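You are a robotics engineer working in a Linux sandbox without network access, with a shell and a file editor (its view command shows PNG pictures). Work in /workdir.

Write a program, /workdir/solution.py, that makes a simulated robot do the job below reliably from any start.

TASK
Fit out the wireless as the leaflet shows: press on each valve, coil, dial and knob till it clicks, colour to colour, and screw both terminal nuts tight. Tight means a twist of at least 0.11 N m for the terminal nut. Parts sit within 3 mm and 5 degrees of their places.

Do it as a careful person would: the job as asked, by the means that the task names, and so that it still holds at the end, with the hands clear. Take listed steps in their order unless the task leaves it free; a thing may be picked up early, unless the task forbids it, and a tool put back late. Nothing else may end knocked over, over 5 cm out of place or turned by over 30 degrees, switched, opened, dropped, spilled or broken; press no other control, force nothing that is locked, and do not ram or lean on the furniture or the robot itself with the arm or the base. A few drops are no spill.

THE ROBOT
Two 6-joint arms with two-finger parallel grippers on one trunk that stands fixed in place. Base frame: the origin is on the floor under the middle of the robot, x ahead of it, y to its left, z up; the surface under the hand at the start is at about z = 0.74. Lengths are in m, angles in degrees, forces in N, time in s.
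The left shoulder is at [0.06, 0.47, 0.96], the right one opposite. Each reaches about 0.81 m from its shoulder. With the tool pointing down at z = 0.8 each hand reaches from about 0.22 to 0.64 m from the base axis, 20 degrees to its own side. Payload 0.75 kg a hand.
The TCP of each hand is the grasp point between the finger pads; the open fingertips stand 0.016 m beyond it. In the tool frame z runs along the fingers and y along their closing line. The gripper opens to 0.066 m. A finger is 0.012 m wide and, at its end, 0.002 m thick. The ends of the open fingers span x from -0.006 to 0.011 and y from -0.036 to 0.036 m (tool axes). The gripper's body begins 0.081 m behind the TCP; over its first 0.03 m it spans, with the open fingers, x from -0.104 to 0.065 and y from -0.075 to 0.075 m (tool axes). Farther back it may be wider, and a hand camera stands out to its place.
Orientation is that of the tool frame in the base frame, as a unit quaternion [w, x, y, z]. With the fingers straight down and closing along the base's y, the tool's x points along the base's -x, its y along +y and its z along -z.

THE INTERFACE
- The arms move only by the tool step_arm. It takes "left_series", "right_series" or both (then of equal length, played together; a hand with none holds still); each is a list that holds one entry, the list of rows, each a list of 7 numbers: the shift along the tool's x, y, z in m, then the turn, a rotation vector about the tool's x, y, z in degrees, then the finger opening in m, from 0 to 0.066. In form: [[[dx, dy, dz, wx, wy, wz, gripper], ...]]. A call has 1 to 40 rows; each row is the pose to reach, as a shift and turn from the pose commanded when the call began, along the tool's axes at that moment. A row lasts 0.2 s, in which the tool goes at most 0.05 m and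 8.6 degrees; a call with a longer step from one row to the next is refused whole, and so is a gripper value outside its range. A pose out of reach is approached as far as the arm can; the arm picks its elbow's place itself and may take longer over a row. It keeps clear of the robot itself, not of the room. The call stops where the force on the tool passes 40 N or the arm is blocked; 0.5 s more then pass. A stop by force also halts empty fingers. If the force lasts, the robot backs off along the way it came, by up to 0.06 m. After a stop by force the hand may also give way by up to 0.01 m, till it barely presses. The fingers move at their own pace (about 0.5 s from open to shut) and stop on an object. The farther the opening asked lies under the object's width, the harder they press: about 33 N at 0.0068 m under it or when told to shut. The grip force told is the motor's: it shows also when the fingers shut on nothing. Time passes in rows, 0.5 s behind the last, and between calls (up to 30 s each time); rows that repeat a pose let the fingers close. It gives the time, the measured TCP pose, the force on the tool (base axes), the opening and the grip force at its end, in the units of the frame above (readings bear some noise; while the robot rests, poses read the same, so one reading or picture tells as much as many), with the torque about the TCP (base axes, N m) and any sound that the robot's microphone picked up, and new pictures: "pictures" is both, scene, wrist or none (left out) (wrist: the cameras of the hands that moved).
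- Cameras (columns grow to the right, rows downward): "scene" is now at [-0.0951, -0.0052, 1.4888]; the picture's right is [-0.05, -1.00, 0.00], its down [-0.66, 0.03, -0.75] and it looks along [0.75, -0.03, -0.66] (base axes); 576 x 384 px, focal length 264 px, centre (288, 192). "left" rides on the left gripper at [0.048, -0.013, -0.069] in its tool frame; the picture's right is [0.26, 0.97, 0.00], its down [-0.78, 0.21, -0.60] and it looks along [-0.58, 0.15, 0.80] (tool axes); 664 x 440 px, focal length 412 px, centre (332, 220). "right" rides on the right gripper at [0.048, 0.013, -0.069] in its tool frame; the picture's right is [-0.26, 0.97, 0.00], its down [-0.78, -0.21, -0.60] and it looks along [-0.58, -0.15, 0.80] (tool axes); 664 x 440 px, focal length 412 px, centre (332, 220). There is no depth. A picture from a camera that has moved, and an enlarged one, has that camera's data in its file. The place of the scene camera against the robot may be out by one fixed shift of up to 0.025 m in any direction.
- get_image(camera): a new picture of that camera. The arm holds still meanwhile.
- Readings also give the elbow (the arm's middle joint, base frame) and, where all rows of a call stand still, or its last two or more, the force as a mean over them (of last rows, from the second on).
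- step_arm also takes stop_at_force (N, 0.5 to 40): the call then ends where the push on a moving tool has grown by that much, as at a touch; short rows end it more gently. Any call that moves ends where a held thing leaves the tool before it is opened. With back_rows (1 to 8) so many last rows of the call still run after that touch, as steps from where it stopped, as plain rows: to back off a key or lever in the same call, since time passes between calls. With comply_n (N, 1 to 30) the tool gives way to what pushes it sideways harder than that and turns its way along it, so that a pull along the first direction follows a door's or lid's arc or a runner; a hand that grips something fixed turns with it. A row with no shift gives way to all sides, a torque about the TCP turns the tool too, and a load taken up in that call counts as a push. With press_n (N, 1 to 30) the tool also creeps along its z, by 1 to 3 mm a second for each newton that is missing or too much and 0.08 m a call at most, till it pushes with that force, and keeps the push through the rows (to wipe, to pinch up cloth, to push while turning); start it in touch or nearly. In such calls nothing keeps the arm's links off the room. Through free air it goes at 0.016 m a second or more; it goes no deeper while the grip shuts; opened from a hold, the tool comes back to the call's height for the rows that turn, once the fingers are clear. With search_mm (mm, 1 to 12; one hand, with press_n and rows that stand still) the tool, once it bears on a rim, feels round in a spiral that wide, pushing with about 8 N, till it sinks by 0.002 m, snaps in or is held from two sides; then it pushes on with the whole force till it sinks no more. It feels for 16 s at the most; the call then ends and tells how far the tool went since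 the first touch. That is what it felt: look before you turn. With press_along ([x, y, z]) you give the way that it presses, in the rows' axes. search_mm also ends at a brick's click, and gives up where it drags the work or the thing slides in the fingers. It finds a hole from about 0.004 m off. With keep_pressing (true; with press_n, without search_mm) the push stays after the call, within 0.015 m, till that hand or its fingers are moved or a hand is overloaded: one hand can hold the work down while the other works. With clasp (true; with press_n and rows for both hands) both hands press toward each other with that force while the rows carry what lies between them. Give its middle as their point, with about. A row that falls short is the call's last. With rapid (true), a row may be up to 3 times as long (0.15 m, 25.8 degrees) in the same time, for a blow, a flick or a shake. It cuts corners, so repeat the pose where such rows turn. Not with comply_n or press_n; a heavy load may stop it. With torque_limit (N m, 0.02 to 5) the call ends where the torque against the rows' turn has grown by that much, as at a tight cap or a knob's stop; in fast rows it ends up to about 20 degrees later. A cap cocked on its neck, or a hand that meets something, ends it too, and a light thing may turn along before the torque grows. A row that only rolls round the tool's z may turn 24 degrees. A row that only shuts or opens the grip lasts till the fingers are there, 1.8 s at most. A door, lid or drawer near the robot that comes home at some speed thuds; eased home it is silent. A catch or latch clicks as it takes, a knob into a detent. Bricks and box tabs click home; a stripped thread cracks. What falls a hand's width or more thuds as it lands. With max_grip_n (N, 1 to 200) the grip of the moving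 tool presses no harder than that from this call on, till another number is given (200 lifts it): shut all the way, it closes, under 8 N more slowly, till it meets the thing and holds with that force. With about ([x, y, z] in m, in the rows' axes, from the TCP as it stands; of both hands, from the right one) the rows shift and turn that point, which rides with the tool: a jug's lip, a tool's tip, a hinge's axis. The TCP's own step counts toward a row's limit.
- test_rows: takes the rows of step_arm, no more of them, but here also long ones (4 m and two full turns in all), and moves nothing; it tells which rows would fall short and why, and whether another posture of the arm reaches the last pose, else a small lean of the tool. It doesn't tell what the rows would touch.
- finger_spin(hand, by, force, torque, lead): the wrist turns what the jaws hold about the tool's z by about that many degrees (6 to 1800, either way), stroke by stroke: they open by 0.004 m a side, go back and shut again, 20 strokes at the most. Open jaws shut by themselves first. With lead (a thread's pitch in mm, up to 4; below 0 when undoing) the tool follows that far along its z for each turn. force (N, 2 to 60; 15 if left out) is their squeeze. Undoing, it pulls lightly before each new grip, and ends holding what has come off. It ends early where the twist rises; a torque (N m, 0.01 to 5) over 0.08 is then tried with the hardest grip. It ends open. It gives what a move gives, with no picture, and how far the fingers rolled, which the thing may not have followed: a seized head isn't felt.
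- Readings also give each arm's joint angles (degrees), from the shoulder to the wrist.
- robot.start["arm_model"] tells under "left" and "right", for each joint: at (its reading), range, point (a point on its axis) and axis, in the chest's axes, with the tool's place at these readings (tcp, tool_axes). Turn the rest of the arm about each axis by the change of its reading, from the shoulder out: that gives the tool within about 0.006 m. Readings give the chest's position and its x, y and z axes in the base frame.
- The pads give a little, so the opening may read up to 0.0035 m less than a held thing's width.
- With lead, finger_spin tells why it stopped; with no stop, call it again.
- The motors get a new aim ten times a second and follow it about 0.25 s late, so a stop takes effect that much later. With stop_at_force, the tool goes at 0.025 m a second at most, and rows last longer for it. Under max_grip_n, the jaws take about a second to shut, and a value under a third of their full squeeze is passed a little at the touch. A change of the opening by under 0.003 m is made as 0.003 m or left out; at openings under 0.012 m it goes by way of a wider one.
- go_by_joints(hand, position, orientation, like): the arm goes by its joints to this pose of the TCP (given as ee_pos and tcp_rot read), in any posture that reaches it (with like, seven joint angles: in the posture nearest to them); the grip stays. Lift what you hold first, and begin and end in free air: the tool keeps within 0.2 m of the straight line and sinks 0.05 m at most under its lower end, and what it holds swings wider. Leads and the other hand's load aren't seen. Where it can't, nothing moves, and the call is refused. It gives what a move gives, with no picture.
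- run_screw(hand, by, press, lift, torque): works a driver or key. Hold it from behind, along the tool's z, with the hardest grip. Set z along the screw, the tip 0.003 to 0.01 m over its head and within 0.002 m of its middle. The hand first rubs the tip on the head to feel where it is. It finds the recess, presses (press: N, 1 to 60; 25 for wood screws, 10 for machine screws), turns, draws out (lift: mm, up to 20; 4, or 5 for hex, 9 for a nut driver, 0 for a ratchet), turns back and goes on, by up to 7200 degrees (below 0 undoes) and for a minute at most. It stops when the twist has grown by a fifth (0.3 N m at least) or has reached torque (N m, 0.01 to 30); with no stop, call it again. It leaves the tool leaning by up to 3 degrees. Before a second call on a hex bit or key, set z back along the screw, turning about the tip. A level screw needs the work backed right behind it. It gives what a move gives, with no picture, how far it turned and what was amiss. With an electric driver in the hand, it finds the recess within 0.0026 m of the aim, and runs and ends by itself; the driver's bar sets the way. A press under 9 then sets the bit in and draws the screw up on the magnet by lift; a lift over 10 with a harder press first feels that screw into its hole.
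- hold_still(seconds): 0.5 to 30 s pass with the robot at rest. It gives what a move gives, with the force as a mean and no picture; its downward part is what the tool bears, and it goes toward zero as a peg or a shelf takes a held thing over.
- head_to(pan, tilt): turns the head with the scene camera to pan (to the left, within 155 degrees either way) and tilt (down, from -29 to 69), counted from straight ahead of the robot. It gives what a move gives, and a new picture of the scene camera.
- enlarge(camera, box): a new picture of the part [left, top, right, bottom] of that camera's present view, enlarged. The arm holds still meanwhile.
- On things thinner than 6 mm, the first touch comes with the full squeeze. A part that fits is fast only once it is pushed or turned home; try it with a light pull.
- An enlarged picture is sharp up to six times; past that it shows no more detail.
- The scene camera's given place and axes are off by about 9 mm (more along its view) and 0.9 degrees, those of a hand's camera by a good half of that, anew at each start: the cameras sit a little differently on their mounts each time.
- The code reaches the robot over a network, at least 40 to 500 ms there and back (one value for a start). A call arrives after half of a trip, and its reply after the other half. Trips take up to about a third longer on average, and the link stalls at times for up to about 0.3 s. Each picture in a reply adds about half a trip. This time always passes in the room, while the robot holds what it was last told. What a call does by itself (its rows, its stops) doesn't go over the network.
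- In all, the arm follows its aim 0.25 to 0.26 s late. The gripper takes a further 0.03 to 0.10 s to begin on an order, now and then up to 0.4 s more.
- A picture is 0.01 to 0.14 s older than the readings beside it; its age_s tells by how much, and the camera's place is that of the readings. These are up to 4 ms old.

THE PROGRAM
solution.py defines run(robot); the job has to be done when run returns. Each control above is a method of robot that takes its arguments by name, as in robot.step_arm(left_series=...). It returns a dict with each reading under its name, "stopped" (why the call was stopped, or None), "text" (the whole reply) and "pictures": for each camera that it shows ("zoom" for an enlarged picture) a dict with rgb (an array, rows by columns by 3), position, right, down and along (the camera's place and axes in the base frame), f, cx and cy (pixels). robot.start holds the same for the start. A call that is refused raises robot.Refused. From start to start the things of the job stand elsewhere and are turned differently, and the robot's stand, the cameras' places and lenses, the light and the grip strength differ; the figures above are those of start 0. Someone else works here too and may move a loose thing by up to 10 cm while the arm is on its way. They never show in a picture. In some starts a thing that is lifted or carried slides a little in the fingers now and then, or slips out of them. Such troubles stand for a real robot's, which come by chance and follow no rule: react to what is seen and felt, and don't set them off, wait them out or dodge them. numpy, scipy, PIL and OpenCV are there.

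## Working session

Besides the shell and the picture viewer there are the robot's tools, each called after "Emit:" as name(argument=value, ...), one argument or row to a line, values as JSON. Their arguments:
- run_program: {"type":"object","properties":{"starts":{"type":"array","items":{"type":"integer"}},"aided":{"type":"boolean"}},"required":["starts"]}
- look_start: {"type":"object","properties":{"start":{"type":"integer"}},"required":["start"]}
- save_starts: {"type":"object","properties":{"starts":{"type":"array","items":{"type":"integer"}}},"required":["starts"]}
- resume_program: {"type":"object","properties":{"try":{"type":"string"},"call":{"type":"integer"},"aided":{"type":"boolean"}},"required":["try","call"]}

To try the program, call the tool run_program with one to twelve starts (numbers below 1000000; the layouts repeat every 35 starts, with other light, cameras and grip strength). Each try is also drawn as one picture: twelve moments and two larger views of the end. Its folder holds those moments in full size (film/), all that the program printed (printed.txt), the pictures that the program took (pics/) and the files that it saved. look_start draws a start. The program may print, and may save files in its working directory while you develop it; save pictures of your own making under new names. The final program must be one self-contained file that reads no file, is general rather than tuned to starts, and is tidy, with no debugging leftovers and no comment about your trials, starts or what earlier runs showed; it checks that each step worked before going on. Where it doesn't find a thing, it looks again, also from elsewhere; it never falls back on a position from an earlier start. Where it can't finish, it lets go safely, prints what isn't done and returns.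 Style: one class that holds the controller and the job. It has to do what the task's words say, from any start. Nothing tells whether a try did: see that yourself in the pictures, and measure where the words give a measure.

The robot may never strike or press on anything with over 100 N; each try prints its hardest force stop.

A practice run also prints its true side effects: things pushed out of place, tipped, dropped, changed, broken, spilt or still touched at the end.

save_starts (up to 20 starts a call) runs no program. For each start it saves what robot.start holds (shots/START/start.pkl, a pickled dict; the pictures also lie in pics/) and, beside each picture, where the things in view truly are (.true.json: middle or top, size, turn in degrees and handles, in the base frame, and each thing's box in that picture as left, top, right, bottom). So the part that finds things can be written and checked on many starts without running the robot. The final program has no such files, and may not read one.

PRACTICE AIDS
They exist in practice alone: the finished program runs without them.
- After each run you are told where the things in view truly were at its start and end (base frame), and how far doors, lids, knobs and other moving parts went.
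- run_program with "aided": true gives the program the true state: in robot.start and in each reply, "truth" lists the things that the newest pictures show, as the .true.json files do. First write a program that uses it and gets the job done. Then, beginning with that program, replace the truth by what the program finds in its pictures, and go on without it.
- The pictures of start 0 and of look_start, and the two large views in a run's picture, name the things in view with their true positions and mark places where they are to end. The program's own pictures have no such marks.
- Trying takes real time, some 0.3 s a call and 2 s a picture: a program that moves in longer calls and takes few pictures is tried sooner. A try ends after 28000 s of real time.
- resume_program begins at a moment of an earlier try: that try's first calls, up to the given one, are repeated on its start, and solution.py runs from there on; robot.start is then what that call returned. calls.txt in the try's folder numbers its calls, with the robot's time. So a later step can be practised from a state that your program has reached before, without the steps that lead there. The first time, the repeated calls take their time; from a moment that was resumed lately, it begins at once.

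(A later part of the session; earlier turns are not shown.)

```bash
cd /workdir; cat src/d_motion.py src/e_sight.py
```

```text
# ---------------------------------------------------------------- the controller and the job

# The filter's state: for each arm the offsets and the play of its joints and the error of its camera; the place and
# heading of the wireless; the shift and turn of the part in the hand; and the error of the head's camera.
OFFSET, PLAY, CAMERA = ({hand: slice(k + 18 * i, k + 6 + 18 * i) for i, hand in enumerate(SIDE)} for k in (0, 6, 12))
WIRELESS, IN_HAND, HEAD, STATES = slice(36, 39), slice(39, 45), slice(45, 51), 51
PLAY_SIZE = np.radians([0.15, 0.15, 0.2, 0.4, 0.6, 0.3])
BACKLASH = np.radians([0.7, -0.7, 1.4, -1.4, 2.1, -2.1])
PINCH = np.array([0.002, 0.0, 0.008])
FOOTPRINT = np.array([0.18, 0.105])
SEARCH = lattice(range(-8, 9), range(-8, 9), range(-22, 23))
PUSHES = (0.0005, 0.003, 0.008)
STROKE, TIGHT = np.radians(270), 0.3
LEANS = np.radians(np.arange(0, 79, 3))
LIFT = 0.0025 * UP
FRONT = [(0.35, 0.0), (0.35, 0.14), (0.35, -0.14)]
SIDES = [(x, y * side) for x, y in ((0.37, 0.26), (0.47, 0.28), (0.47, 0.39)) for side in (1, -1)]
Grasp = namedtuple("Grasp", "cost hand part lean heading goal turned")


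def best_apart(options, margin):
    """Of options (cost, bearing, pose), the cheapest poses whose bearings lie apart, within a margin of cost."""
    chosen = []
    for cost, bearing, pose in sorted(options, key=lambda option: option[0]):
        if cost < np.inf and all(abs(bearing - other) > 0.5 and cost < least + margin for least, other, _ in chosen):
            chosen.append((cost, bearing, pose))
    return [pose for _, _, pose in chosen]


class Fitter:
    """Moves the arms by sight and does the job; a step that fails its check raises RuntimeError and is begun anew."""

    def __init__(self, robot):
        self.robot = robot
        self.reply = robot.start
        self.aim = {hand: self.joints(hand) + self.lead(hand) for hand in SIDE}
        self.astray = {hand: np.zeros(6) for hand in SIDE}
        self.opening = {hand: WIDEST for hand in SIDE}
        self.last_seen = dict(self.aim)
        self.mount = dict(MOUNT)
        arm = np.r_[np.radians([1.2, 1.0, 1.2, 2.5, 2.5, 2.5]), PLAY_SIZE, [0.0007] * 3, np.radians([0.3] * 3)]
        self.state = np.zeros(STATES)
        self.state[WIRELESS] = 0.56, 0.0, -np.pi / 2
        self.doubt = np.diag(np.r_[arm, arm, np.zeros(15)] ** 2)
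        self.doubt[HEAD, HEAD] = spread(14, 0.7)
        self.head = None
        self.holder = self.held = self.origin = self.last_grip = None
        self.loose, self.fitted, self.tight, self.calibrated = [], [], [], []
        self.wary = {hand: 0 * LEANS for hand in SIDE}
        self.clicks = 0
        self.ready = False

    # ------------------------------------------------------------ moving

    def call(self, name, **args):
        """Use a control, keep its readings, and count the clicks that are heard."""
        reply = getattr(self.robot, name)(**args)
        if "left_ee_pos" in reply:
            self.reply = reply
        heard = str(reply.get("heard"))
        self.clicks += ("snap" in heard or "click" in heard) - ("pop" in heard)
        return reply

    def joints(self, hand):
        """The motors' angles, sharpened by the finer reading of the tool's place."""
        q = np.radians(self.reply[hand + "_joint angles"])[[0, 1, 3, 4, 5, 6]]
        q[[0, 3, 5]] *= -SIDE[hand]
        p, _, J = forward(hand, q)
        return q + J[:3].T @ np.linalg.solve(J[:3] @ J[:3].T + 0.005 * np.eye(3), self.reply[hand + "_ee_pos"] - p)

    def lead(self, hand):
        """How far the motors' aims lie from the joints, told by the force readings of a hand that touches nothing."""
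        _, R, J = forward(hand, self.joints(hand))
        wrench = np.r_[self.reply[hand + "_ft_force"], self.reply[hand + "_wrist_torque"]]
        return -wrench @ carried(-HAND * R[:, 2]) @ J / STIFFNESS

    def joint_errors(self, hand):
        return self.state[OFFSET[hand]] + self.state[PLAY[hand]]

    def posture(self, hand):
        return self.joints(hand) + self.joint_errors(hand)

    def pose(self, hand):
        return forward(hand, self.posture(hand))[:2]

    def width(self, hand):
        return self.reply[hand + "_gripper_width"]

    def play(self, hand, rows, aim, **options):
        """Play rows of shifts and turns that end at a joint aim."""
        rows = np.round(np.array(rows) * [1, 1, 1, *[180 / np.pi] * 3], 5).tolist()
        rows = [[*row, self.opening[hand]] for row in rows]
        reply = self.call("step_arm", **{hand + "_series": [rows]}, **options)
        q, reply["short"] = self.joints(hand), any("out of reach" in key for key in reply)
        if reply["short"] or reply["stopped"]:
            aim, self.astray[hand] = q + sag(hand, q), np.zeros(6)
        self.aim[hand] = aim if abs(aim[3] - q[3]) < 0.1 else inverse(hand, *forward(hand, aim)[:2], near=q)
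        return reply

    def send(self, hand, aims, **options):
        """Go through a list of joint aims, with more rows where a step would be too long."""
        steps = [self.aim[hand]]
        for q in aims:
            (p0, R0, _), (p1, R1, _) = forward(hand, steps[-1]), forward(hand, q)
            n = int(max(np.linalg.norm(p1 - p0) / 0.042, np.linalg.norm(log(R0.T @ R1)) / 0.12)) + 1
            steps += list(np.linspace(steps[-1], q, n + 1)[1:])
        for k in range(1, len(steps), 20):
            batch = steps[k:k + 20]
            (p0, R0, _), *poses = (forward(hand, q - sag(hand, q)) for q in [self.aim[hand], *batch])
            rows = [np.r_[R0.T @ (p - p0), log(R0.T @ R)] for p, R, _ in poses]
            reply = self.play(hand, rows, batch[-1], **options)
            if reply["short"] or reply["stopped"]:
                break
        return reply

    def hop(self, hand, aim):
        """Go a short way by the joints, which also works with a straight wrist."""
        (p, R, _), side = forward(hand, aim - sag(hand, aim)), -SIDE[hand]
        like = np.insert(np.degrees(aim) * [side, 1, 1, side, 1, side], 2, 0)
        self.call("go_by_joints", hand=hand, position=p.tolist(), like=like.tolist(),
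                  orientation=np.roll(Rotation.from_matrix(R).as_quat(), 1).tolist())
        self.aim[hand] = inverse(hand, *forward(hand, aim)[:2], near=self.joints(hand))

    def unlock(self, hand):
        """Bend an elbow that has gone straight or through straight; tells whether it had."""
        q = self.joints(hand)
        if q[2] < LOCKED:
            self.hop(hand, q + (STRAIGHTEST + 0.1 - q[2]) * np.array([0, -0.53, 1, 0, -0.47, 0]))
        return q[2] < LOCKED

    def move(self, hand, *goals, step=0.03):
        """Go through postures in straight lines, hopping past where the arm falls short with a straight wrist."""
        self.unlock(hand)
        errors = self.joint_errors(hand)
        path = [q - errors for a, b in zip((self.posture(hand), *goals), goals) for q in between(hand, a, b, step)]
        path = np.clip(path, *JOINT_ENDS)
        for _ in range(4):
            reply = self.send(hand, leading(hand, self.joints(hand), self.aim[hand], path))
            if reply["stopped"] or not (self.unlock(hand) or reply["short"]):
                break
            path = path[min(np.linalg.norm((path - self.joints(hand))[:, :3], axis=1).argmin() + 2, len(path) - 1):]
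            if abs(self.joints(hand)[4]) < 0.12:
                self.hop(hand, path[0])
        if reply["stopped"] or reply["short"]:
            self.check_grip()
            raise RuntimeError(f"the {hand} hand does not get where it is to go")
        astray = self.joints(hand) + np.clip(self.lead(hand), *1.3 * friction(hand, path[-1])) - self.aim[hand]
        self.aim[hand], self.astray[hand] = self.aim[hand] + 0.25 * astray, 0.75 * astray

    def nudge(self, hand, tip, target, touch=False):
        """Bring a point of the tool to a target close by.

        The arm takes turns only coarsely, so this looks for the plain shift that drags the joints there through
        their friction.
        """
        q, (p, R, J) = self.joints(hand), forward(hand, self.posture(hand))
        aim_p, aim_R, aim_J = forward(hand, self.aim[hand])
        winding = np.linalg.solve(aim_J.T @ aim_J + 1e-5 * np.eye(6), aim_J[:3].T)
        (low, high), effect = friction(hand, q), (carried(R @ tip) @ J)[:3]
        shift = way = target - p - R @ tip
        for cell in (0.001, 0.0002, 0.00005):
            shifts = shift + cell * SEARCH
            lead = self.aim[hand] + self.astray[hand] - q + shifts @ winding.T
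            miss = (lead - np.clip(lead, low, high)) @ effect.T - way
            shift = shifts[(miss**2 @ [1, 1, 0.3] + (shifts - way) ** 2 @ [0.015, 0.015, 0.002]).argmin()]
        n = int(np.linalg.norm(shift) / 0.003) + 2
        rows = np.outer(np.arange(1, n + 1) / n, np.r_[shift @ aim_R, 0, 0, 0])
        if not self.play(hand, rows, inverse(hand, aim_p + shift, aim_R, near=self.aim[hand]))["stopped"] and not touch:
            gone = self.joints(hand) - q
            lead = np.select([gone > 0.002, gone < -0.002], [high, low], np.clip(self.lead(hand), low, high))
            self.astray[hand] += 0.6 * (self.joints(hand) + lead - self.aim[hand] - self.astray[hand])

    def roll(self, hand, by, **options):
        n = int(abs(by) / 0.4) + 1
        return self.play(hand, np.outer(np.arange(1, n + 1) / n, ROLL * by), self.aim[hand] + ROLL * by, **options)

    def set_fingers(self, hand, opening, **options):
        self.opening[hand] = float(min(opening, WIDEST))
        return self.play(hand, np.zeros((3, 6)), self.aim[hand], **options)

    def push(self, hand, point, newtons):
        """Bear down that much harder at a point, by winding up each joint with the torque that it takes."""
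        p, _, J = forward(hand, self.posture(hand))
        wind = (carried(point - p) @ J)[2] * -newtons / STIFFNESS
        return self.send(hand, [self.aim[hand] + wind * k for k in (1 / 3, 2 / 3, 1, 1)])

    def feel(self, hand):
        """Bear down lightly and feel round for the way in."""
        down = (-UP @ self.pose(hand)[1]).tolist()
        if not self.play(hand, np.zeros((3, 6)), self.aim[hand], press_n=8, search_mm=3, press_along=down)["stopped"]:
            self.aim[hand], self.astray[hand] = self.joints(hand) + self.lead(hand), np.zeros(6)

    def ease(self, hand, share=1.0):
        """Take that share of the push off the joints."""
        back = self.joints(hand) + friction(hand, self.aim[hand]).mean(0) - self.astray[hand] - self.aim[hand]
        return self.send(hand, [self.aim[hand] + back * share * k for k in (1 / 3, 2 / 3, 1)])

    # ------------------------------------------------------------ keeping clear

    def wireless(self):
        x, y, heading = self.state[WIRELESS]
        return np.array([x, y, TABLE]), turn(2, heading)

    def on_panel(self, place, height=0.0):
        """A part of the place's kind, upright at that height over the place."""
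        t, R = self.wireless()
        return Part(place.kind, t + R @ [*place.at, PANEL] / 1000 + height * UP, R)

    def pillars(self, but=None):
        """All that stands on the table and the panel, but for one part or place, as rows of x, y, radius, foot, top."""
        parts = [part for part in self.loose if part is not but]
        parts += [self.on_panel(place, place.kind.home) for place in self.fitted if place is not but]
        rows = [[*(t + R[:, 1] * y / 1000)[:2], r / 1000, t[2], t[2] + top / 1000]
                for kind, t, R in parts for y, r, top in kind.pillars]
        for place in PLACES:
            if place not in self.fitted and place is not but:
                t = self.on_panel(place).t
                rows.append([*t[:2], 0.018 if place.kind.tall else 0.01, t[2], t[2] + place.kind.meets])
        return np.array(rows).reshape(-1, 5)

    def clearance(self, points, pillars, slack=0.0):
        """The least gap between the points and anything; slack lets each come nearer to the ground under it."""
        t, R = self.wireless()
        z = points[:, 2] - TABLE
        chassis = np.maximum((np.abs((points - t) @ R[:, :2]) - FOOTPRINT).max(1), z + slack - PANEL / 1000)
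        trunk = np.maximum(points[:, 0] - 0.21, z - 0.1)
        aside = np.hypot(points[:, :1] - pillars[:, 0], points[:, 1:2] - pillars[:, 1]) - pillars[:, 2]
        parts = np.maximum(aside, points[:, 2:] - pillars[:, 4])
        return min(gaps.min() for gaps in (z + slack, chassis, trunk, parts))

    def room(self, points, pillars):
        """The least gap, seen from above, between the points and the wireless or a pillar."""
        t, R = self.wireless()
        aside = np.hypot(points[:, :1] - pillars[:, 0], points[:, 1:2] - pillars[:, 1]) - pillars[:, 2]
        return min(aside.min(), (np.abs((points - t) @ R[:, :2]) - FOOTPRINT).max(1).min())

    def skin(self, hand):
        """Points round the hand and what it holds, in the tool frame."""
        points = hand_points(hand, self.width(hand))
        if self.holder == hand:
            points = np.vstack([points, hull_of(self.in_hand())])
        return points

    def travel(self, hand, goal):
        """Go to a posture: straight up as far as it takes to clear everything, across, and straight down."""
        ends = [(q, forward(hand, q)[0]) for q in (self.posture(hand), goal)]
        points, pillars = self.skin(hand), self.pillars()
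        for height in min(p[2] for _, p in ends) + np.arange(0, 0.25, 0.015):
            stops = [shifted(hand, q, np.r_[p[:2], max(p[2], height)]) for q, p in ends]
            poses = (forward(hand, q) for q in stops[:1] + between(hand, *stops, 0.025))
            if all(self.clearance(p + points @ R.T, pillars) > 0.022 for p, R, _ in poses):
                break
        way = [q for q, (_, p) in zip(stops, ends) if p[2] < height]
        self.move(hand, *way, goal)

    def park(self, hand):
        home = np.array([0.35, 0.42 * SIDE[hand], 1.0])
        if np.linalg.norm(self.pose(hand)[0] - home) > 0.03:
            self.travel(hand, inverse(hand, home, tool_axes(0, 0.15)))

    def park_both(self):
        for hand in sorted(SIDE, key=lambda hand: -self.pose(hand)[0][2]):
            self.park(hand)

    # ------------------------------------------------------------ seeing

    def camera(self, hand):
        """The place and axes of a hand's camera in the tool frame."""
        (t, R), error = self.mount[hand], self.state[CAMERA[hand]]
        return t + error[:3], exp(error[3:]) @ R

    def in_hand(self):
        """The held part in the tool frame."""
        (kind, t, R), error = self.held, self.state[IN_HAND]
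        return Part(kind, t + error[:3], exp(error[3:]) @ R)

    def carrying(self):
        """The held part in the base frame."""
        (p, axes), (kind, t, R) = self.pose(self.holder), self.in_hand()
        return Part(kind, p + axes @ t, axes @ R)

    def forget(self, block, doubt):
        self.doubt[block] = self.doubt[:, block] = 0
        self.doubt[block, block] = doubt

    def jostle(self, by, hand):
        """Allow for the wireless and a hand having been pushed by about that much."""
        self.doubt[WIRELESS, WIRELESS] += np.diag([by, by, 4 * by]) ** 2
        self.doubt[PLAY[hand], PLAY[hand]] += np.eye(6) * by**2

    def age(self, hand):
        """Let the play that was last seen in the joints fade with the way they have gone since."""
        q, k = self.joints(hand), PLAY[hand]
        keep = np.exp(-np.linalg.norm(q - self.last_seen[hand]) / 0.8 - 0.01)
        self.state[k] *= keep
        self.doubt[k] *= keep
        self.doubt[:, k] *= keep
        self.doubt[k, k] += np.diag(PLAY_SIZE**2) * (1 - keep**2)
        self.last_seen[hand] = q

    def eye(self, camera):
        """The place and axes of a camera in the base frame."""
        if camera == "scene":
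            return self.head.t + self.state[HEAD][:3], exp(self.state[HEAD][3:]) @ self.head.R
        (p, axes), (t, R) = self.pose(camera), self.camera(camera)
        return p + axes @ t, axes @ R

    def view(self, camera, picture):
        return view_of(picture, *self.eye(camera))

    def picture(self, camera, at=None, zoom=1.0):
        """A new picture, enlarged round a point by zoom."""
        if camera in SIDE:
            self.age(camera)
        if zoom == 1:
            return self.call("get_image", camera=camera)["pictures"][camera]
        whole = self.view(camera, self.robot.start["pictures"][camera])
        half = np.array(whole.rgb.shape[1::-1]) / (2 * zoom)
        middle = np.clip(project(whole, at), half, (2 * zoom - 1) * half)
        box = np.r_[middle - half, middle + half].astype(int).tolist()
        return self.call("enlarge", camera=camera, box=box)["pictures"]["zoom"]

    def hands_in(self, camera):
        """Clouds of points that stand in a camera's way: its own fingers, and the other hands and forearms."""
        hulls = []
        for hand in SIDE:
            (p, R), points = self.pose(hand), hand_points(hand, self.width(hand))
            hulls += [p + part @ R.T for part in finger_hulls(self.width(hand))]
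            if hand != camera:
                joint = lattice(*[[-0.03, 0.03]] * 3)
                forearm = np.vstack([p - HAND * R[:, 2] + joint, self.reply[hand + "_elbow"] + joint])
                hulls += [p + points[points[:, 2] < -0.06] @ R.T, forearm]
        return hulls

    def seeming(self, camera, t):
        """How errors in the state make a thing at t seem shifted and turned to a camera."""
        H, from_eye = np.zeros((6, STATES)), -carried(t - self.eye(camera)[0])
        if camera == "scene":
            H[:, HEAD] = from_eye
        else:
            p, R, J = forward(camera, self.posture(camera))
            H[:, OFFSET[camera]] = H[:, PLAY[camera]] = -carried(t - p) @ J
            H[:, CAMERA[camera]] = from_eye @ np.kron(np.eye(2), R)
        return H

    def swaying(self, t):
        """How errors in the state shift and turn the held part at t."""
        p, R, J = forward(self.holder, self.posture(self.holder))
        H = np.zeros((6, STATES))
        H[:, OFFSET[self.holder]] = H[:, PLAY[self.holder]] = carried(t - p) @ J
        H[:, IN_HAND] = np.kron(np.eye(2), R)
        return H

    def correct(self, expect, outline, blur, agree, least=16):
        """Fit an outline, by at least so many points, and take that into the state; a surprise has to agree better.

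        expect() gives the view, the thing's pose, and how errors in the state bear on that pose.
        """
        before = self.state.copy()
        for final in (False, True):
            view, t, R, H = expect()
            expected = H @ self.doubt @ H.T + blur
            fit, firm = locate(view, outline, t, R, expected * 4, least), np.linalg.inv(expected)
            if fit is None or fit.agree < agree + min(0.15, 10 / fit.count, 0.006 * fit.shift @ firm @ fit.shift):
                self.state = before
                return None
            gain = self.doubt @ H.T @ firm
            self.state += gain @ fit.shift
            if final or np.abs(fit.shift * [1, 1, 1, 0.2, 0.2, 0.2]).max() < 0.006:
                self.doubt -= gain @ (expected - np.linalg.inv(fit.weight / 4 + firm)) @ gain.T
                return fit

    def fitted_hulls(self):
        return [hull_of(self.on_panel(place, place.kind.home)) for place in self.fitted]

    def hidden_by_parts(self):
        """The pillars of the fitted parts in the frame of the wireless."""
        return [(x, y + dy, r + 1, PANEL - 1, PANEL + kind.home * 1000 + top + 1)
                for kind, (x, y) in self.fitted for dy, r, top in kind.pillars]

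    def see_wireless(self, camera, picture):
        """Fit the wireless to a picture; failing that, try whether the arm's waist has gone through its backlash."""

        def expect():
            t, R = self.wireless()
            H, hulls = self.seeming(camera, t), self.hands_in(camera)
            H[[0, 1, 5], WIRELESS] = np.eye(3)
            if self.holder:
                hulls.append(hull_of(self.carrying()))
            return blinded(self.view(camera, picture), hulls), t, R, H

        outline = partial(wireless_outline, pillars=self.hidden_by_parts())
        see = partial(self.correct, expect, outline, spread(0.1, 0.03))
        fit = see(0.5)
        for swing in BACKLASH if camera in SIDE and fit is None else ():
            self.state[PLAY[camera].start] += swing
            if fit := see(0.56, 60):
                break
            self.state[PLAY[camera].start] -= swing
        return fit

    def see_held(self, camera, picture):
        """Fit the held part to a picture, but for what has sunk into a socket.

        The holding hand's own camera sees too little of a coil's block to go by it.
        """

        def expect():
            (_, t, R), view = self.carrying(), self.view(camera, picture)
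            across = self.pose(self.holder)[1][:, 1]
            near_side = across * np.sign((view.t - t) @ across)
            hulls = [hull for hull in self.hands_in(camera) if ((hull - t) @ near_side).max() > 0]
            hulls += [hull for hull in self.fitted_hulls() if (hull.mean(0) - t)[:2] @ (view.t - t)[:2] > 0]
            return blinded(view, [] if own else hulls), t, R, self.seeming(camera, t) + self.swaying(t)

        def outline(eye):
            table = kind.outline(eye)
            return table[table[:, 2] > (17 if own and kind in COILS.values() else sunk * 1000 + 2)]

        (kind, foot, _), own = self.carrying(), camera == self.holder
        rims = [self.on_panel(place, kind.meets).t - foot for place in PLACES if place.kind is kind and kind.tall]
        sunk, top = max((rim[2] for rim in rims if np.linalg.norm(rim) < 0.025), default=-1), kind.pillars[0][2]
        lever, ray = carried(-top / 2000 * UP), np.r_[foot - self.eye(camera)[0], 0, 0, 0]
        blur = lever @ spread(0.2, 0.8 if own else 70 / top) @ lever.T
        blur += np.outer(ray, ray) * (0.015 if own else 0.5 / top) ** 2
        return self.correct(expect, outline, blur, 0.5 if own else 0.54)

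    def see_fingers(self, hand):
        """Find where the camera sits on the hand, from the fingers at two openings."""
        sights, (t, R) = [], MOUNT[hand]
        for opening in (0.03, WIDEST):
            picture = self.set_fingers(hand, opening, pictures="wrist")["pictures"][hand]
            sights.append((view_of(picture, t, R), partial(finger_outline, self.width(hand))))
        pose = np.zeros(3), np.eye(3), spread(4, 0.4)
        depths = np.outer(np.arange(-0.012, 0.013, 0.003), np.r_[R[:, 2], 0, 0, 0])
        fits = [align(sights, *pose, vote(*sight, *pose, 70, depths)[1]) for sight in sights]
        fit = max(fits, key=lambda fit: fit.agree)
        if fit.agree > 0.55:
            self.mount[hand] = fit.R.T @ (t - fit.t), fit.R.T @ R

    def viewpoint(self, hand, point, distance, lean, heading):
        """The tool pose at which the hand's camera looks at a point from that distance, leaning more if it must."""
        t, axes = MOUNT[hand]
        for lean in np.arange(lean, 1.2, 0.05):
            R = tool_axes(heading, lean)
            p = point - R @ (t + distance * axes[:, 2])
            if stretch(hand, p, R) < 0.575:
                break
        return p, R

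    def find_wireless(self):
        """Search the head's picture for the wireless, which faces the robot more or less; gives that picture."""
        for tilt in (48, 42, 54):
            if self.head is None or tilt != 48:
                self.head = view_of(self.call("head_to", pan=0, tilt=tilt)["pictures"]["scene"])
            t, R = self.wireless()[0], turn(2, -np.pi / 2)
            picture = self.picture("scene", t - [0.04, 0, 0], 2.8)
            if self.doubt[WIRELESS, WIRELESS].any() and self.see_wireless("scene", picture):
                return picture
            outline = partial(wireless_outline, pillars=self.hidden_by_parts())
            doubt, turns = spread([100, 100, 1], [0.1, 0.1, 4]), np.outer(np.radians(np.arange(-40, 41, 4)), ROLL)
            _, found = vote(self.view("scene", picture), outline, t, R, doubt, 96, turns)
            self.state[WIRELESS] = *(t + found[:3])[:2], azimuth(R[:, 0]) + found[5]
            self.forget(WIRELESS, np.diag([0.04, 0.04, 0.05]) ** 2)
            if self.see_wireless("scene", picture):
                return picture
        raise RuntimeError("the wireless is not to be seen")

    def calibrate(self, hand):
        """Look at the wireless from several postures, to learn the errors of the arm's joints."""
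        good = 0
        for lean, distance, swing in ((20, 0.33, 0), (25, 0.26, 30), (50, 0.28, 0),
                                      (10, 0.24, -25), (30, 0.36, 15), (15, 0.3, -10)):
            t, R = self.wireless()
            point = t + R @ [-0.04 * SIDE[hand], 0.01, 0.06 + max(0.0, np.radians(lean - 35) * distance)]
            heading = azimuth(point - SHOULDER[hand]) + np.radians(swing) * SIDE[hand]
            self.travel(hand, inverse(hand, *self.viewpoint(hand, point, distance, np.radians(lean), heading)))
            good += self.see_wireless(hand, self.picture(hand)) is not None
            if good == 4:
                self.calibrated.append(hand)
                self.park(hand)
                return
        raise RuntimeError(f"the {hand} camera does not see the wireless")
```

```bash
cd /workdir; cat src/f_find.py src/g_plan.py
```

```text
    # ------------------------------------------------------------ finding the loose parts

    def clear_view(self, camera, picture):
        """A view without the hands and the parts that are on the wireless."""
        return blinded(self.view(camera, picture), self.hands_in(camera) + self.fitted_hulls())

    def ground(self, view):
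        """The points of the table and the panel that a view shows."""
        (t, R), (rows, columns) = self.wireless(), view.rgb.shape[:2]
        pixels = lattice(np.arange(0, columns, 3), np.arange(0, rows, 3), [0])[:, :2]
        rays = np.c_[(pixels - view.c) / view.f, np.ones(len(pixels))] @ view.R.T
        rays /= np.minimum(rays[:, 2:], -1e-3)
        low, high = (np.c_[view.t[:2] + rays[:, :2] * (z - view.t[2]), np.full(len(rays), z)]
                     for z in (TABLE, TABLE + PANEL / 1000))
        under, panel = ((np.abs((points - t) @ R[:, :2]) < FOOTPRINT).all(1) for points in (low, high))
        table = ~panel & ~under & (np.abs(low[:, :2] - [0.54, 0]) < [0.33, 0.58]).all(1)
        table &= (low[:, 0] < t[0] + 0.22) | (np.abs(low[:, 1] - t[1]) > 0.2)
        return np.vstack([low[table], high[panel]])

    def survey_views(self):
        """Views of the table, first from the head and then from the hands."""
        yield self.clear_view("scene", self.find_wireless())
        for side in SIDE.values():
            picture = self.picture("scene", np.array([0.5, 0.3 * side, TABLE]), 780 / self.head.f)
            yield self.clear_view("scene", picture)
        for x, y, swing in ((0.62, 0.3, -30), (0.62, 0.32, 35), (0.42, 0.25, 0), (0.55, 0.05, 0)):
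            for hand, side in SIDE.items():
                point = np.array([x, y * side, TABLE])
                heading = azimuth(point - SHOULDER[hand]) + np.radians(swing) * side
                self.opening[hand] = WIDEST
                self.travel(hand, inverse(hand, *self.viewpoint(hand, point, 0.34, 0.1, heading)))
                view = self.clear_view(hand, self.picture(hand))
                self.park(hand)
                yield view

    def missing(self):
        """The kinds of the parts that are neither on the wireless nor known on the table."""
        kinds = [place.kind for place in PLACES if place not in self.fitted]
        for part in self.loose:
            kinds.remove(UPRIGHT[part.kind.name])
        return kinds

    def search(self, views, kinds, near, within):
        """Note the part of one of these kinds that the views show within a distance of a point; gives it, or None."""
        known, sights = [hull_of(part) for part in self.loose], []
        for view in views:
            feet = self.ground(view)
            in_reach = cdist(feet, [*SHOULDER.values()]).min(1) < 0.8
            sights.append((blinded(view, known), feet[in_reach & (cdist(feet, [near])[:, 0] < within)]))
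        part = best_spotted(sights, kinds, near)
        if part is not None:
            self.loose.append(part)
        return part

    def survey(self):
        """Find all the loose parts anew; those that are not found standing are sought lying near the last grip."""
        self.park_both()
        kinds = {place.kind for place in PLACES if place not in self.fitted}
        before, found, views = self.loose, [], []
        for view in self.survey_views():
            views.append(view)
            found += spot(view, kinds, self.ground(view))
            self.loose = []
            for _, part in sorted(found, key=lambda scored: -scored[0]):
                apart = all(np.linalg.norm(part.t - other.t) > 0.022 for other in self.loose)
                if apart and part.kind in self.missing():
                    self.loose.append(part)
            if len(views) >= 3 and not self.missing():
                break
        if self.last_grip is None:
            return
        for kind in self.missing():
            lying = [part.t for part in before if part.kind.fall and part.kind.name == kind.name]
            self.search(views, FALLS[kind], (lying or [self.last_grip])[0], 0.4)
        for part in self.loose:
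            unmoved = any(old.kind is part.kind and np.linalg.norm(old.t - part.t) < 0.012 for old in before)
            if part.kind.fall or not unmoved:
                self.examine(part)

    def examine(self, part):
        """Look from close by at how a part rests; gives it as it is now seen, or None."""
        hand, kind = min(SIDE, key=lambda hand: np.linalg.norm(part.t - SHOULDER[hand])), UPRIGHT[part.kind.name]
        others, guess, views = [other for other in self.loose if other is not part], part._replace(kind=kind), []
        self.loose, self.opening[hand] = others + [guess], WIDEST
        for pose in self.vantages(hand, guess, azimuth(part.t - SHOULDER[hand]))[:3]:
            self.travel(hand, inverse(hand, *pose))
            views.append(self.clear_view(hand, self.picture(hand)))
        self.park(hand)
        self.loose = others
        return self.search(views, [kind] + FALLS[kind], part.t, 0.07)

    def vantages(self, hand, part, heading):
        """Roomy tool poses in which a hand's camera has a part in plain sight, looking about along a heading."""
        top, points, options = part.kind.pillars[0][2] / 1000, hand_points(hand, WIDEST), []
        target, pillars, others = part.t + top / 3 * UP, self.pillars(), self.pillars(part)
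        for back, lean, swing in lattice([0, 0.04, 0.08, 0.14], [-0.4, -0.1, 0.2, 0.4, 0.6], np.arange(-3, 4) * 0.3):
            p, R = self.viewpoint(hand, target, 0.17 + top + back, lean, heading + swing)
            hidden = self.clearance(np.linspace(target, p + R @ MOUNT[hand][0], 16)[2:], others) < 0.008
            cost = (back / 0.04) ** 2 + (1 + R[2, 2]) * 30 + 2 * (lean < 0) + (swing / 0.3) ** 2 + 10 * hidden
            options.append((cost + self.strain(hand, p - 0.015 * UP, R, points, pillars), swing, (p, R)))
        return best_apart(options, np.inf)

    def inspect(self, hand, part, heading):
        """Look at a part and its neighbours from close by; gives the part as it is now seen."""
        k = next(k for k, other in enumerate(self.loose) if other is part)
        self.opening[hand] = WIDEST
        for pose in self.vantages(hand, part, heading)[:3]:
            self.travel(hand, inverse(hand, *pose))
            view = self.clear_view(hand, self.picture(hand))
            seen = [settle(view, other, 8, 15) or (0, None) for other in self.loose]
            if seen[k][0] > 0.52:
                self.loose = [new if agree > 0.6 or old is part else old
                              for old, (agree, new) in zip(self.loose, seen)]
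                return self.loose[k]
        raise RuntimeError(f"the {part.kind.name} is not where it was")

    def seems_gone(self, part):
        """Whether the head has a clear view of a part's place and does not see the part there."""
        view = self.clear_view("scene", self.picture("scene", part.t + 0.03 * UP, 6.0))
        agree, seen = settle(view, part, 5, 10) or (0, None)
        return seen is not None and agree < 0.4

    # ------------------------------------------------------------ planning

    def hold_on(self, part, lean, heading):
        """Where a standing part is pinched, and the tool's axes; a leaning hand holds higher, to spare its tips."""
        return (part.kind.grip + 0.005 * min(lean, 0.5)) * UP, tool_axes(heading, lean)

    def grip_pose(self, part, pinch, R):
        """The tool pose at which the pads meet at a point of a part."""
        return part.t + part.R @ pinch - R @ PINCH, R

    def strain(self, hand, p, R, points, pillars, reserve=0.0):
        """The cost of a tool pose, from the arm's stretch, the room round the hand, and the way left to its joints."""
        reach = stretch(hand, p, R)
        if not 0.26 < reach < 0.601:
            return np.inf
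        gap, q = self.clearance(p + points @ R.T, pillars, 0.015 * (points[:, 2] > -0.012)), seed(hand, p, R)
        _, shoulder, _, _, wrist, roll = q - self.state[OFFSET[hand]]
        if gap < 0.001 or shoulder > LOWEST or wrist > 2.1 or abs(roll) > 2.9:
            return np.inf
        lack = np.maximum([reach - 0.53, 0.016 - gap, shoulder + 0.06 + reserve - LOWEST, 0.1 - abs(wrist)], 0)
        return ((lack / [0.025, 0.003, 0.02, 0.06]) ** 2).sum() + 1.5 * q[3] ** 2

    def grips(self, hand, part, but=None, taking=False):
        """For each lean, the least cost of holding a part as it stands, and the heading that gives it.

        A flat part turns to fit the fingers that take it, and has a little play on its pins. Pressing a part home
        takes a reserve of the shoulder's way.
        """
        radial, pillars = azimuth(part.t - SHOULDER[hand]), self.pillars(but)
        points = hand_points(hand, gape(part.kind) if taking else part.kind.width + 0.009)
        if part.kind.flat:
            skews = np.arange(-5, 6) * np.radians(5 if taking else 1.2)
            headings, extra = half_turns_off(azimuth(part.R[:, 1])) + skews, (skews / (0.1 if taking else 0.022)) ** 2
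        else:
            swings = np.radians(np.arange(-90, 91, 10))
            headings, extra = radial + swings, swings**2

        def cost(lean, heading):
            pose = self.grip_pose(part, *self.hold_on(part, lean, heading))
            return self.strain(hand, *pose, points, pillars, 0 if taking else 0.04) + lean**2

        costs = np.array([[cost(lean, heading) for heading in headings] for lean in LEANS]) + extra
        return costs.min(1), headings[costs.argmin(1)]

    def transfer(self, hand, part, pick, goal, put):
        """The best grasp for taking a part to where goal stands, given the grips at both ends."""
        costs = pick[0] + put[0] + self.wary[hand]
        k = costs.argmin()
        return Grasp(costs[k], hand, part, LEANS[k], pick[1][k], goal, turn(2, put[1][k] - np.pi / 2 * part.kind.flat))

    def free_spots(self, kind, areas):
        """Parts of a kind at the roomiest spot of each area, where one may be set down to be taken afresh."""
        pillars, foot = self.pillars(), body_of(kind) * [1, 1, 0]
        for x, y in areas:
            spots = lattice(x + np.array([0.03, 0, -0.03]), y + np.array([0, 0.03, -0.03]), [TABLE])
            room = np.array([min(0.045, self.room(t + foot, pillars)) for t in spots])
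            if room.max() > 0.025:
                yield Part(kind, spots[room.argmax()], turn(2, -np.pi / 2))

    def righting(self, hand, part):
        """How to stand a fallen part up: the cost, the tool's axes at the grip, and the pinch and axes at the release.

        A part that cannot be turned as it lies is first laid where it can.
        """
        kind, (pinch, axis, swings, tip, rise, yields) = part.kind, part.kind.fall
        points, pillars = hand_points(hand, gape(kind)), self.pillars(part)
        leans = np.radians(np.arange(-55, 76, 5))
        holds = [tool_axes(side, lean) for side in (np.pi / 2, -np.pi / 2) for lean in leans]

        def costs(at, axes):
            return [self.strain(hand, at - R @ PINCH, R, points, pillars) + 1 - R[2, 2] ** 2 for R in axes @ holds]

        swung = [part.R @ exp(np.multiply(axis, swing)) for swing in swings]
        picks = np.array([costs(part.t + part.R @ pinch + LIFT, axes) for axes in swung])
        picks += kind.flat * (np.array(swings)[:, None] / 0.25) ** 2
        spots = [(t, turn(2, heading)) for _, t, _ in self.free_spots(UPRIGHT[kind.name], FRONT + SIDES)
                 for heading in np.arange(12) * np.pi / 6 if t[1] * SIDE[hand] > -0.05]
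        ends = [(t + rise * UP + R @ turn(0, tip) @ LIFT, R @ turn(0, tip)) for t, R in spots]
        ends += [(t + pinch[2] * UP + LIFT, R) for t, R in spots
                 if self.room(hull_of(Part(kind, t - R @ pinch, R)), pillars) > 0.02]
        puts = np.reshape([costs(*end) for end in ends], (-1, len(holds)))
        turned, laid = puts[:len(spots)], puts[len(spots):]
        laid += (laid + turned.min(0, initial=np.inf)).min(1, keepdims=True) + 12
        total = picks[:, None] + puts
        if not yields:
            total[np.abs(swings) > 0.01, :len(spots)] = np.inf
        if not np.isfinite(total).any():
            return np.inf, None, None
        swing, end, hold = np.unravel_index(total.argmin(), total.shape)
        return total.min(), swung[swing] @ holds[hold], (ends[end][0], ends[end][1] @ holds[hold])

    def plan(self, place):
        """Choose a part for a place and a grasp that takes it there, or first to a spot where it is better got at."""
        parts = [part for part in self.loose if part.kind is place.kind]
        if not parts:
            raise RuntimeError(f"no {place.kind.name} is to be seen")

        def both(*args):
            return {hand: self.grips(hand, *args) for hand in SIDE}

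        def best(part, pick, goal, put):
            grasps = [self.transfer(hand, part, pick[hand], goal, put[hand]) for hand in SIDE]
            return min(grasps, key=lambda grasp: grasp.cost)

        def route(part, pick, other, put):
            goal = self.on_panel(other, other.kind.home)
            grasps = [best(part, pick, goal, put)]
            for spot, grips in spots:
                first = best(part, pick, spot, grips)
                grasps.append(first._replace(cost=first.cost + best(spot, grips, goal, put).cost + 12))
            return min(grasps, key=lambda grasp: grasp.cost)

        others = [other for other in PLACES if other.kind is place.kind and other not in self.fitted + [place]]
        picks = [(part, both(part, part, True)) for part in parts]
        puts = [(other, both(self.on_panel(other, other.kind.home), other)) for other in [place] + others]
        spots = [(spot, both(spot, None, True)) for spot in self.free_spots(place.kind, FRONT)]
        routes = [[route(*pick, *put) for pick in picks] for put in puts]
        costs = np.minimum([[grasp.cost for grasp in row] for row in routes], 1e3)
        costs[0] = costs[0] * 1.1 - 1e4
        grasp = routes[0][linear_sum_assignment(costs)[1][0]]
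        if grasp.cost == np.inf:
            raise RuntimeError(f"no hand can get at the {place.kind.name}")
        return grasp

    def forecast(self, places):
        """What it would cost to fit these places in this order."""
        loose, fitted, total = self.loose, self.fitted, 0.0
        try:
            for place in places:
                grasp = self.plan(place)
                total += grasp.cost
                self.loose = [part for part in self.loose if part is not grasp.part]
                self.fitted = self.fitted + [place]
        except RuntimeError:
            total = np.inf
        self.loose, self.fitted = loose, fitted
        return total

    def in_order(self, step):
        """The places of one of the leaflet's steps, from the end where the parts are best got at."""
        cost = self.forecast(step)
        return step[::-1] if cost > 20 and self.forecast(step[::-1]) < cost - 5 else step
```

```bash
cd /workdir; cat src/h_job.py src/z_run.py
```

```text
    # ------------------------------------------------------------ handling the parts

    def bring(self, goal, height=0.0):
        """The posture that has the held part that high over where goal stands."""
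        (_, t, R), near = self.in_hand(), self.posture(self.holder)
        if np.linalg.norm(self.carrying().t - goal.t) > 0.05:
            return inverse(self.holder, goal.t + height * UP, goal.R @ R.T, t)
        return inverse(self.holder, goal.t + height * UP, goal.R @ R.T, t, 1.0 if goal.kind.flat else 0.02, near)

    def take(self, grasp):
        """Pick a part up as planned; gives where it is to go."""
        _, hand, part, lean, heading, goal, _ = grasp
        kind = part.kind
        place = next((place for place in PLACES if np.linalg.norm(self.on_panel(place).t - goal.t) < 0.012), None)
        for again in (False, True):
            part = self.inspect(hand, part, heading)
            pick, put = self.grips(hand, part, part, True), self.grips(hand, goal, place, place is None)
            cost, _, _, lean, heading, _, turned = self.transfer(hand, part, pick, goal, put)
            if cost == np.inf:
                raise RuntimeError(f"the {hand} hand cannot get at the {kind.name}")
            self.reach_for(hand, part, *self.hold_on(part, lean, heading))
            if again or not kind.tall or not self.seems_gone(part):
                break
        self.wary[hand] += 4 * (np.abs(LEANS - lean) < 0.1)
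        self.pick_up(hand, part, *self.hold_on(part, lean, heading))
        return goal._replace(R=turned)

    def reach_for(self, hand, part, pinch, R):
        """Bring the open hand over a part."""
        p, kind = self.grip_pose(part, pinch, R)[0], part.kind
        self.opening[hand], self.last_grip = gape(kind), part.t
        self.travel(hand, inverse(hand, p + (kind.pillars[0][2] / 1000 - kind.grip + 0.025) * way_up(R), R))

    def pick_up(self, hand, part, pinch, R):
        """Lower the hand round the part under it, by sight, and lift that."""
        p, kind = self.grip_pose(part, pinch, R)[0], part.kind
        self.loose = [other for other in self.loose if other is not part]
        self.move(hand, inverse(hand, p + 0.013 * way_up(R), R, near=self.posture(hand)), step=0.006)
        for height in (0.005, 0.0):
            agree, seen = settle(self.view(hand, self.picture(hand)), part, 3, 5) or (0, None)
            if seen and agree < (0.2 if kind.tall or kind.fall else 0.35):
                raise RuntimeError(f"the {kind.name} is no longer where it was")
            if agree > 0.5:
                part = seen
            self.nudge(hand, PINCH, part.t + part.R @ pinch + height * way_up(R))
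        self.close_on(hand, part)
        self.origin = Part(kind, np.r_[part.t[:2], TABLE], self.carrying().R)
        self.move(hand, shifted(hand, self.posture(hand), self.pose(hand)[0] + 0.02 * UP), step=0.006)
        self.check_grip()
        self.see_held(hand, self.picture(hand))

    def close_on(self, hand, part):
        """Shut the fingers on a part that rests between them."""
        kind = part.kind
        self.set_fingers(hand, 0.0)
        if abs(self.width(hand) - kind.width) > 0.006:
            raise RuntimeError(f"the {kind.name} is not in the fingers")
        p, R = self.pose(hand)
        if kind.fall:
            skew = half_turns_off(azimuth(R[:, 1]) - azimuth(part.R[:, 0]))
            axes, pinch = turn(2, skew * kind.fall.yields) @ part.R, np.array(kind.fall.pinch)
        else:
            axes, pinch = turn(2, azimuth(R[:, 1]) - np.pi / 2 * (1 + kind.flat)), kind.grip * UP
        centred = R.T @ (part.t + axes @ pinch - p) * [1, 0, 1]
        self.holder, self.held = hand, Part(kind, centred - R.T @ axes @ pinch, R.T @ axes)
        self.state[IN_HAND] = 0
        self.loosen()

    def regrip(self, hand, place):
        """Take a fresh hold of the part that sits loose on a place."""
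        part = self.on_panel(place, place.kind.home + 0.001)
        self.ease(hand)
        for _ in range(2):
            self.nudge(hand, PINCH, part.t + (part.kind.grip + 0.003) * UP)
        self.close_on(hand, part)

    def loosen(self):
        """Allow for the part having shifted and pivoted between the pads."""
        lever = carried(self.in_hand().t - PINCH)
        self.forget(IN_HAND, lever @ spread([2.5, 0.5, 2.5], [1, 4, 1]) @ lever.T)

    def check_grip(self):
        if self.holder and self.width(self.holder) < self.held.kind.width - 0.008:
            self.last_grip, self.holder = self.carrying().t, None
            raise RuntimeError(f"the {self.held.kind.name} has slipped out")

    def let_go(self):
        """Open the fingers round the held part; gives it as it stands."""
        hand, part = self.holder, self.carrying()
        self.ease(hand, 0.8)
        self.set_fingers(hand, part.kind.width + 0.009)
        self.holder = None
        return part

    def set_down(self, goal):
        """Stand the held part on the table."""
        hand = self.holder
        self.travel(hand, self.bring(goal, 0.015))
        self.loosen()
        self.see_held(hand, self.picture(hand))
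        self.move(hand, self.bring(goal, 0.008), step=0.004)
        for height in (0.003, -0.002):
            self.nudge(hand, self.in_hand().t, goal.t + height * UP, touch=height < 0)
        kind, t, R = self.let_go()
        self.loose.append(Part(kind, np.r_[t[:2], TABLE], turn(2, azimuth(R[:, 0]))))
        self.park(hand)

    def stand_up(self, part):
        """Turn a fallen part over, step by step, till it is seen to stand."""
        for _ in range(5):
            hand = min(SIDE, key=lambda hand: np.linalg.norm(part.t - SHOULDER[hand]))
            cost, R, end = self.righting(hand, part)
            if cost == np.inf:
                raise RuntimeError(f"the fallen {part.kind.name} cannot be got at")
            pinch = part.kind.fall.pinch + LIFT
            self.reach_for(hand, part, pinch, R)
            self.pick_up(hand, part, pinch, R)
            kind, t, axes = self.in_hand()
            self.set_down(Part(kind, end[0] + end[1] @ (t - PINCH), end[1] @ axes))
            part = self.examine(self.loose[-1])
            if part is None:
                raise RuntimeError(f"the {kind.name} is not where it was put")
            if not part.kind.fall:
                return
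        raise RuntimeError(f"the {kind.name} does not stand up")

    def watch(self, place, choice):
        """Bring the free hand to one of the poses in which its camera sees a place from beside the working hand."""
        hand, target, pillars = OTHER[self.holder], self.on_panel(place, 0.012).t, self.pillars(place)
        p, R = self.pose(self.holder)
        busy = p + hand_points(self.holder, self.width(self.holder)) @ R.T + target - self.carrying().t
        busy, own, options = np.vstack([busy, busy + 0.025 * UP]), hand_points(hand, WIDEST), []
        for distance, lean, swing in lattice([0.2, 0.25, 0.3], [0.25, 0.5], np.radians(np.arange(-75, 76, 15))):
            at, axes = self.viewpoint(hand, target, distance, lean, azimuth(target - SHOULDER[hand]) + swing)
            points, sight = at + own @ axes.T, np.linspace(target, at + axes @ MOUNT[hand][0], 16)[2:]
            gaps = np.array([cdist(points, busy).min() - 0.03, self.clearance(points, pillars) - 0.02,
                             cdist(sight, busy).min() - 0.005, self.clearance(sight, pillars)])
            if gaps[:2].min() > 0 and stretch(hand, at, axes) < 0.59:
                cramped = (np.maximum(0, 0.02 - gaps) ** 2).sum() / 0.005**2
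                alike = np.cos(azimuth(axes[:, 1]) - azimuth(R[:, 1])) ** 2
                cost = cramped + 3 * alike + 20 * distance + swing**2 + seed(hand, at, axes)[3] ** 2
                options.append((cost, swing, (at, axes)))
        poses = best_apart(options, 12)
        if not poses:
            raise RuntimeError("there is no room for the other hand to watch")
        self.opening[hand] = WIDEST
        self.park(hand)
        self.travel(hand, inverse(hand, *poses[choice % len(poses)]))

    def look(self, place):
        """Look at the wireless and the held part from two or three sides, till a camera sees both."""
        self.check_grip()
        for push in PUSHES:
            self.loosen()
            self.jostle(push, self.holder)
            seen = []
            for camera, zoom in ((self.holder, 1.0), (OTHER[self.holder], 1.8), ("scene", 6.0)):
                if camera != "scene" or place.kind.tall or not all(seen[0]):
                    picture = self.picture(camera, self.carrying().t + 0.01 * UP, zoom)
                    wireless = self.see_wireless(camera, picture)
                    seen.append([wireless, (camera != "scene" or place.kind.tall) and self.see_held(camera, picture)])
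            if any(map(all, seen)):
                return
        if not all(map(any, zip(*seen))):
            raise RuntimeError(f"the {place.kind.name} and its place are not both to be seen")

    def set_in(self, place, turned, feel):
        """Lower the held part onto its place, by sight alone or also by feel; tells whether it is seen to go on."""
        hand, kind = self.holder, place.kind

        def goal():
            part = self.on_panel(place, kind.meets)
            return part._replace(R=part.R @ turned)

        def lower(height):
            self.nudge(hand, self.in_hand().t, goal().t + height * UP, touch=height < 0.001)
            return self.carrying().t - goal().t

        self.move(hand, self.bring(goal(), 0.02), self.bring(goal(), 0.015), step=0.004)
        lower(min(0.008, (self.carrying().t - goal().t)[2] - 0.002))
        self.look(place)
        off = self.carrying().t - goal().t
        for _ in range(4):
            if off[2] < 0.001 or off[2] < 0.0045 and np.linalg.norm(off[:2]) < 0.0006:
                break
            off = lower(min(0.0035, off[2] - 0.001))
        if feel:
            self.feel(hand)
        else:
            lower(-0.0025)
            lower(-0.0065)
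        self.look(place)
        off = self.carrying().t - goal().t
        return off[2] < (-0.003 if kind is NUT else -0.0015) and np.linalg.norm(off[:2]) < 0.0045

    def press(self, place, clicks):
        """Press the held part home and let go, if need be with fresh holds; tells whether a new click was heard."""
        hand = self.holder
        for _ in range(3):
            for _ in range(12):
                force, height = self.reply[hand + "_ft_force"][2], (self.carrying().t - self.on_panel(place).t)[2]
                if self.clicks > clicks or force > (33 if height < 0.006 else 14):
                    break
                if self.push(hand, self.carrying().t, 3.0)["stopped"]:
                    break
            if self.clicks <= clicks and not -0.02 < height < 0.004:
                break
            self.let_go()
            if self.clicks > clicks:
                return True
            self.regrip(hand, place)
        return False

    def fetch(self, place):
        """Get a part for a place into a grasp that can put it on; gives where it is to stand."""
        if not any(part.kind is place.kind for part in self.loose):
            for part in self.loose:
                if part.kind.name == place.kind.name:
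                    self.stand_up(part)
                    break
        for _ in range(3):
            goal = self.take(self.plan(place))
            if goal.t[2] > TABLE + 0.02:
                return goal
            self.set_down(goal)
        raise RuntimeError(f"the {place.kind.name} cannot be brought to its place")

    def fit(self, place):
        """Fetch a part for a place and put it on: a nut is let go on its post, all else is pressed till it clicks."""
        goal = self.fetch(place)
        hand, clicks, turned = self.holder, self.clicks, self.wireless()[1].T @ goal.R
        self.travel(hand, self.bring(goal, place.kind.meets - place.kind.home + 0.026))
        self.watch(place, 0)
        self.look(place)
        for attempt in range(6):
            if attempt % 2:
                self.watch(place, attempt // 2 + 1)
            if not self.set_in(place, turned, feel=attempt in (2, 4)):
                continue
            if place.kind is NUT:
                self.let_go()
            elif not self.press(place, clicks):
                continue
            self.fitted.append(place)
            return
        raise RuntimeError(f"the {place.kind.name} does not go onto its place")

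    def sight_wireless(self, hand):
        """Take a hand's bearings on the wireless; gives the view."""
        picture = self.picture(hand)
        for push in PUSHES:
            self.jostle(push, hand)
            if self.see_wireless(hand, picture):
                return blinded(self.view(hand, picture), self.hands_in(hand))
        raise RuntimeError("the wireless is not where it was")

    def grip_nut(self, hand, place, tip, angle):
        """Roll the open hand to an angle and shut it on the nut on a post, with the point tip on the nut's axis."""
        self.set_fingers(hand, 0.04)
        self.roll(hand, angle - self.aim[hand][5])
        if abs(angle) < 0.5:
            self.sight_wireless(hand)
        for _ in range(3):
            (p, R), target = self.pose(hand), self.on_panel(place, 0.016).t
            if np.linalg.norm((p + R @ tip - target) * [1, 1, 0.8]) < 0.002:
                break
            self.nudge(hand, tip, target)
            self.ease(hand)
        self.set_fingers(hand, 0.0)
        if abs(self.width(hand) - NUT.width) > 0.004:
            raise RuntimeError("the terminal nut is not in the fingers")

    def tighten(self, hand):
        """Turn a gripped nut on in small steps; gives the twist reached, which includes the wrist's friction."""
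        twists = [0.0, 0.0]
        while np.mean(twists[-2:]) < TIGHT and twists[-1] < 1.3 * TIGHT and self.aim[hand][5] < 0.5:
            twists.append(-np.dot(self.roll(hand, 0.05)[hand + "_wrist_torque"], self.pose(hand)[1][:, 2]))
        return max(np.mean(sorted(twists)[-2:]), max(twists) / 1.3)

    def screw(self, place):
        """Turn the nut that sits on a post down till it is tight."""
        nut, tip = self.on_panel(place, 0.016).t, PINCH * [0, 0, 1]
        hand = min(SIDE, key=lambda hand: np.linalg.norm(nut - SHOULDER[hand]))
        for lean in np.arange(0, 0.6, 0.01):
            R = tool_axes(azimuth(nut - SHOULDER[hand]), lean)
            if stretch(hand, nut - R @ tip, R) < 0.592:
                break
        self.opening[hand] = 0.044
        self.travel(hand, inverse(hand, nut + 0.04 * UP, R, tip))
        agree, seen = settle(self.sight_wireless(hand), self.on_panel(place, 0.009), 3, 0) or (0, None)
        if seen and agree < 0.4:
            self.fitted.remove(place)
            raise RuntimeError("the terminal nut is not on its post")
        self.move(hand, inverse(hand, self.on_panel(place, 0.022).t, R, tip), step=0.004)
        enough = TIGHT
        for _ in range(18):
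            self.grip_nut(hand, place, tip, -STROKE / 2)
            if self.roll(hand, STROKE, torque_limit=0.08)["stopped"]:
                self.grip_nut(hand, place, PINCH, -0.3)
                twist = self.tighten(hand)
                if twist >= enough:
                    self.set_fingers(hand, 0.044)
                    self.tight.append(place)
                    return
                enough = 0.8 * TIGHT if twist > 0.8 * TIGHT else TIGHT
        raise RuntimeError("the terminal nut does not get tight")

    # ------------------------------------------------------------ the job

    def withdraw(self):
        """Put back what is held, and take both hands away."""
        for hand in SIDE:
            if hand != self.holder and self.opening[hand] == 0:
                self.set_fingers(hand, self.width(hand) + 0.012)
            q, (p, _) = self.posture(hand), self.pose(hand)
            if p[2] < 0.93:
                self.move(hand, shifted(hand, q, np.r_[p[:2], 0.95]), step=0.012)
            if hand != self.holder:
                self.park(hand)
        if self.holder:
            self.check_grip()
            self.set_down(self.origin)

    def prepare(self):
        """Empty the hands, learn the errors of the arms, and find everything."""
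        self.withdraw()
        for hand in SIDE:
            if hand not in self.calibrated:
                self.see_fingers(hand)
                self.find_wireless()
                self.calibrate(hand)
        self.survey()
        self.ready = True

    def finish(self, place):
        """Do what is still to be done at a place."""
        if place not in self.fitted:
            self.fit(place)
        if place.kind is NUT and place not in self.tight:
            self.park_both()
            self.screw(place)

    def attempt(self, step, *args):
        """Take a step of the job, starting afresh after each mishap; tells whether it worked."""
        for _ in range(5):
            try:
                if not self.ready:
                    self.prepare()
                self.park_both()
                step(*args)
                return True
            except (RuntimeError, ValueError, self.robot.Refused) as mishap:
                print(f"Mishap: {mishap}.")
                self.ready = False
        return False

    def run(self):
        """Work through the leaflet, going over each of its steps twice in case a place had to be left."""
        for step in LEAFLET:
            for place in 2 * self.in_order(step):
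                self.attempt(self.finish, place)
                self.wary = {hand: 0 * LEANS for hand in SIDE}
        self.attempt(self.withdraw)
        undone = [f"{place.kind.name} not fitted" for place in PLACES if place not in self.fitted]
        undone += ["terminal nut not tight" for place in self.fitted if place.kind is NUT and place not in self.tight]
        print("Not done: " + "; ".join(undone) + "." if undone else "The wireless is fitted out.")


def run(robot):
    Fitter(robot).run()
```

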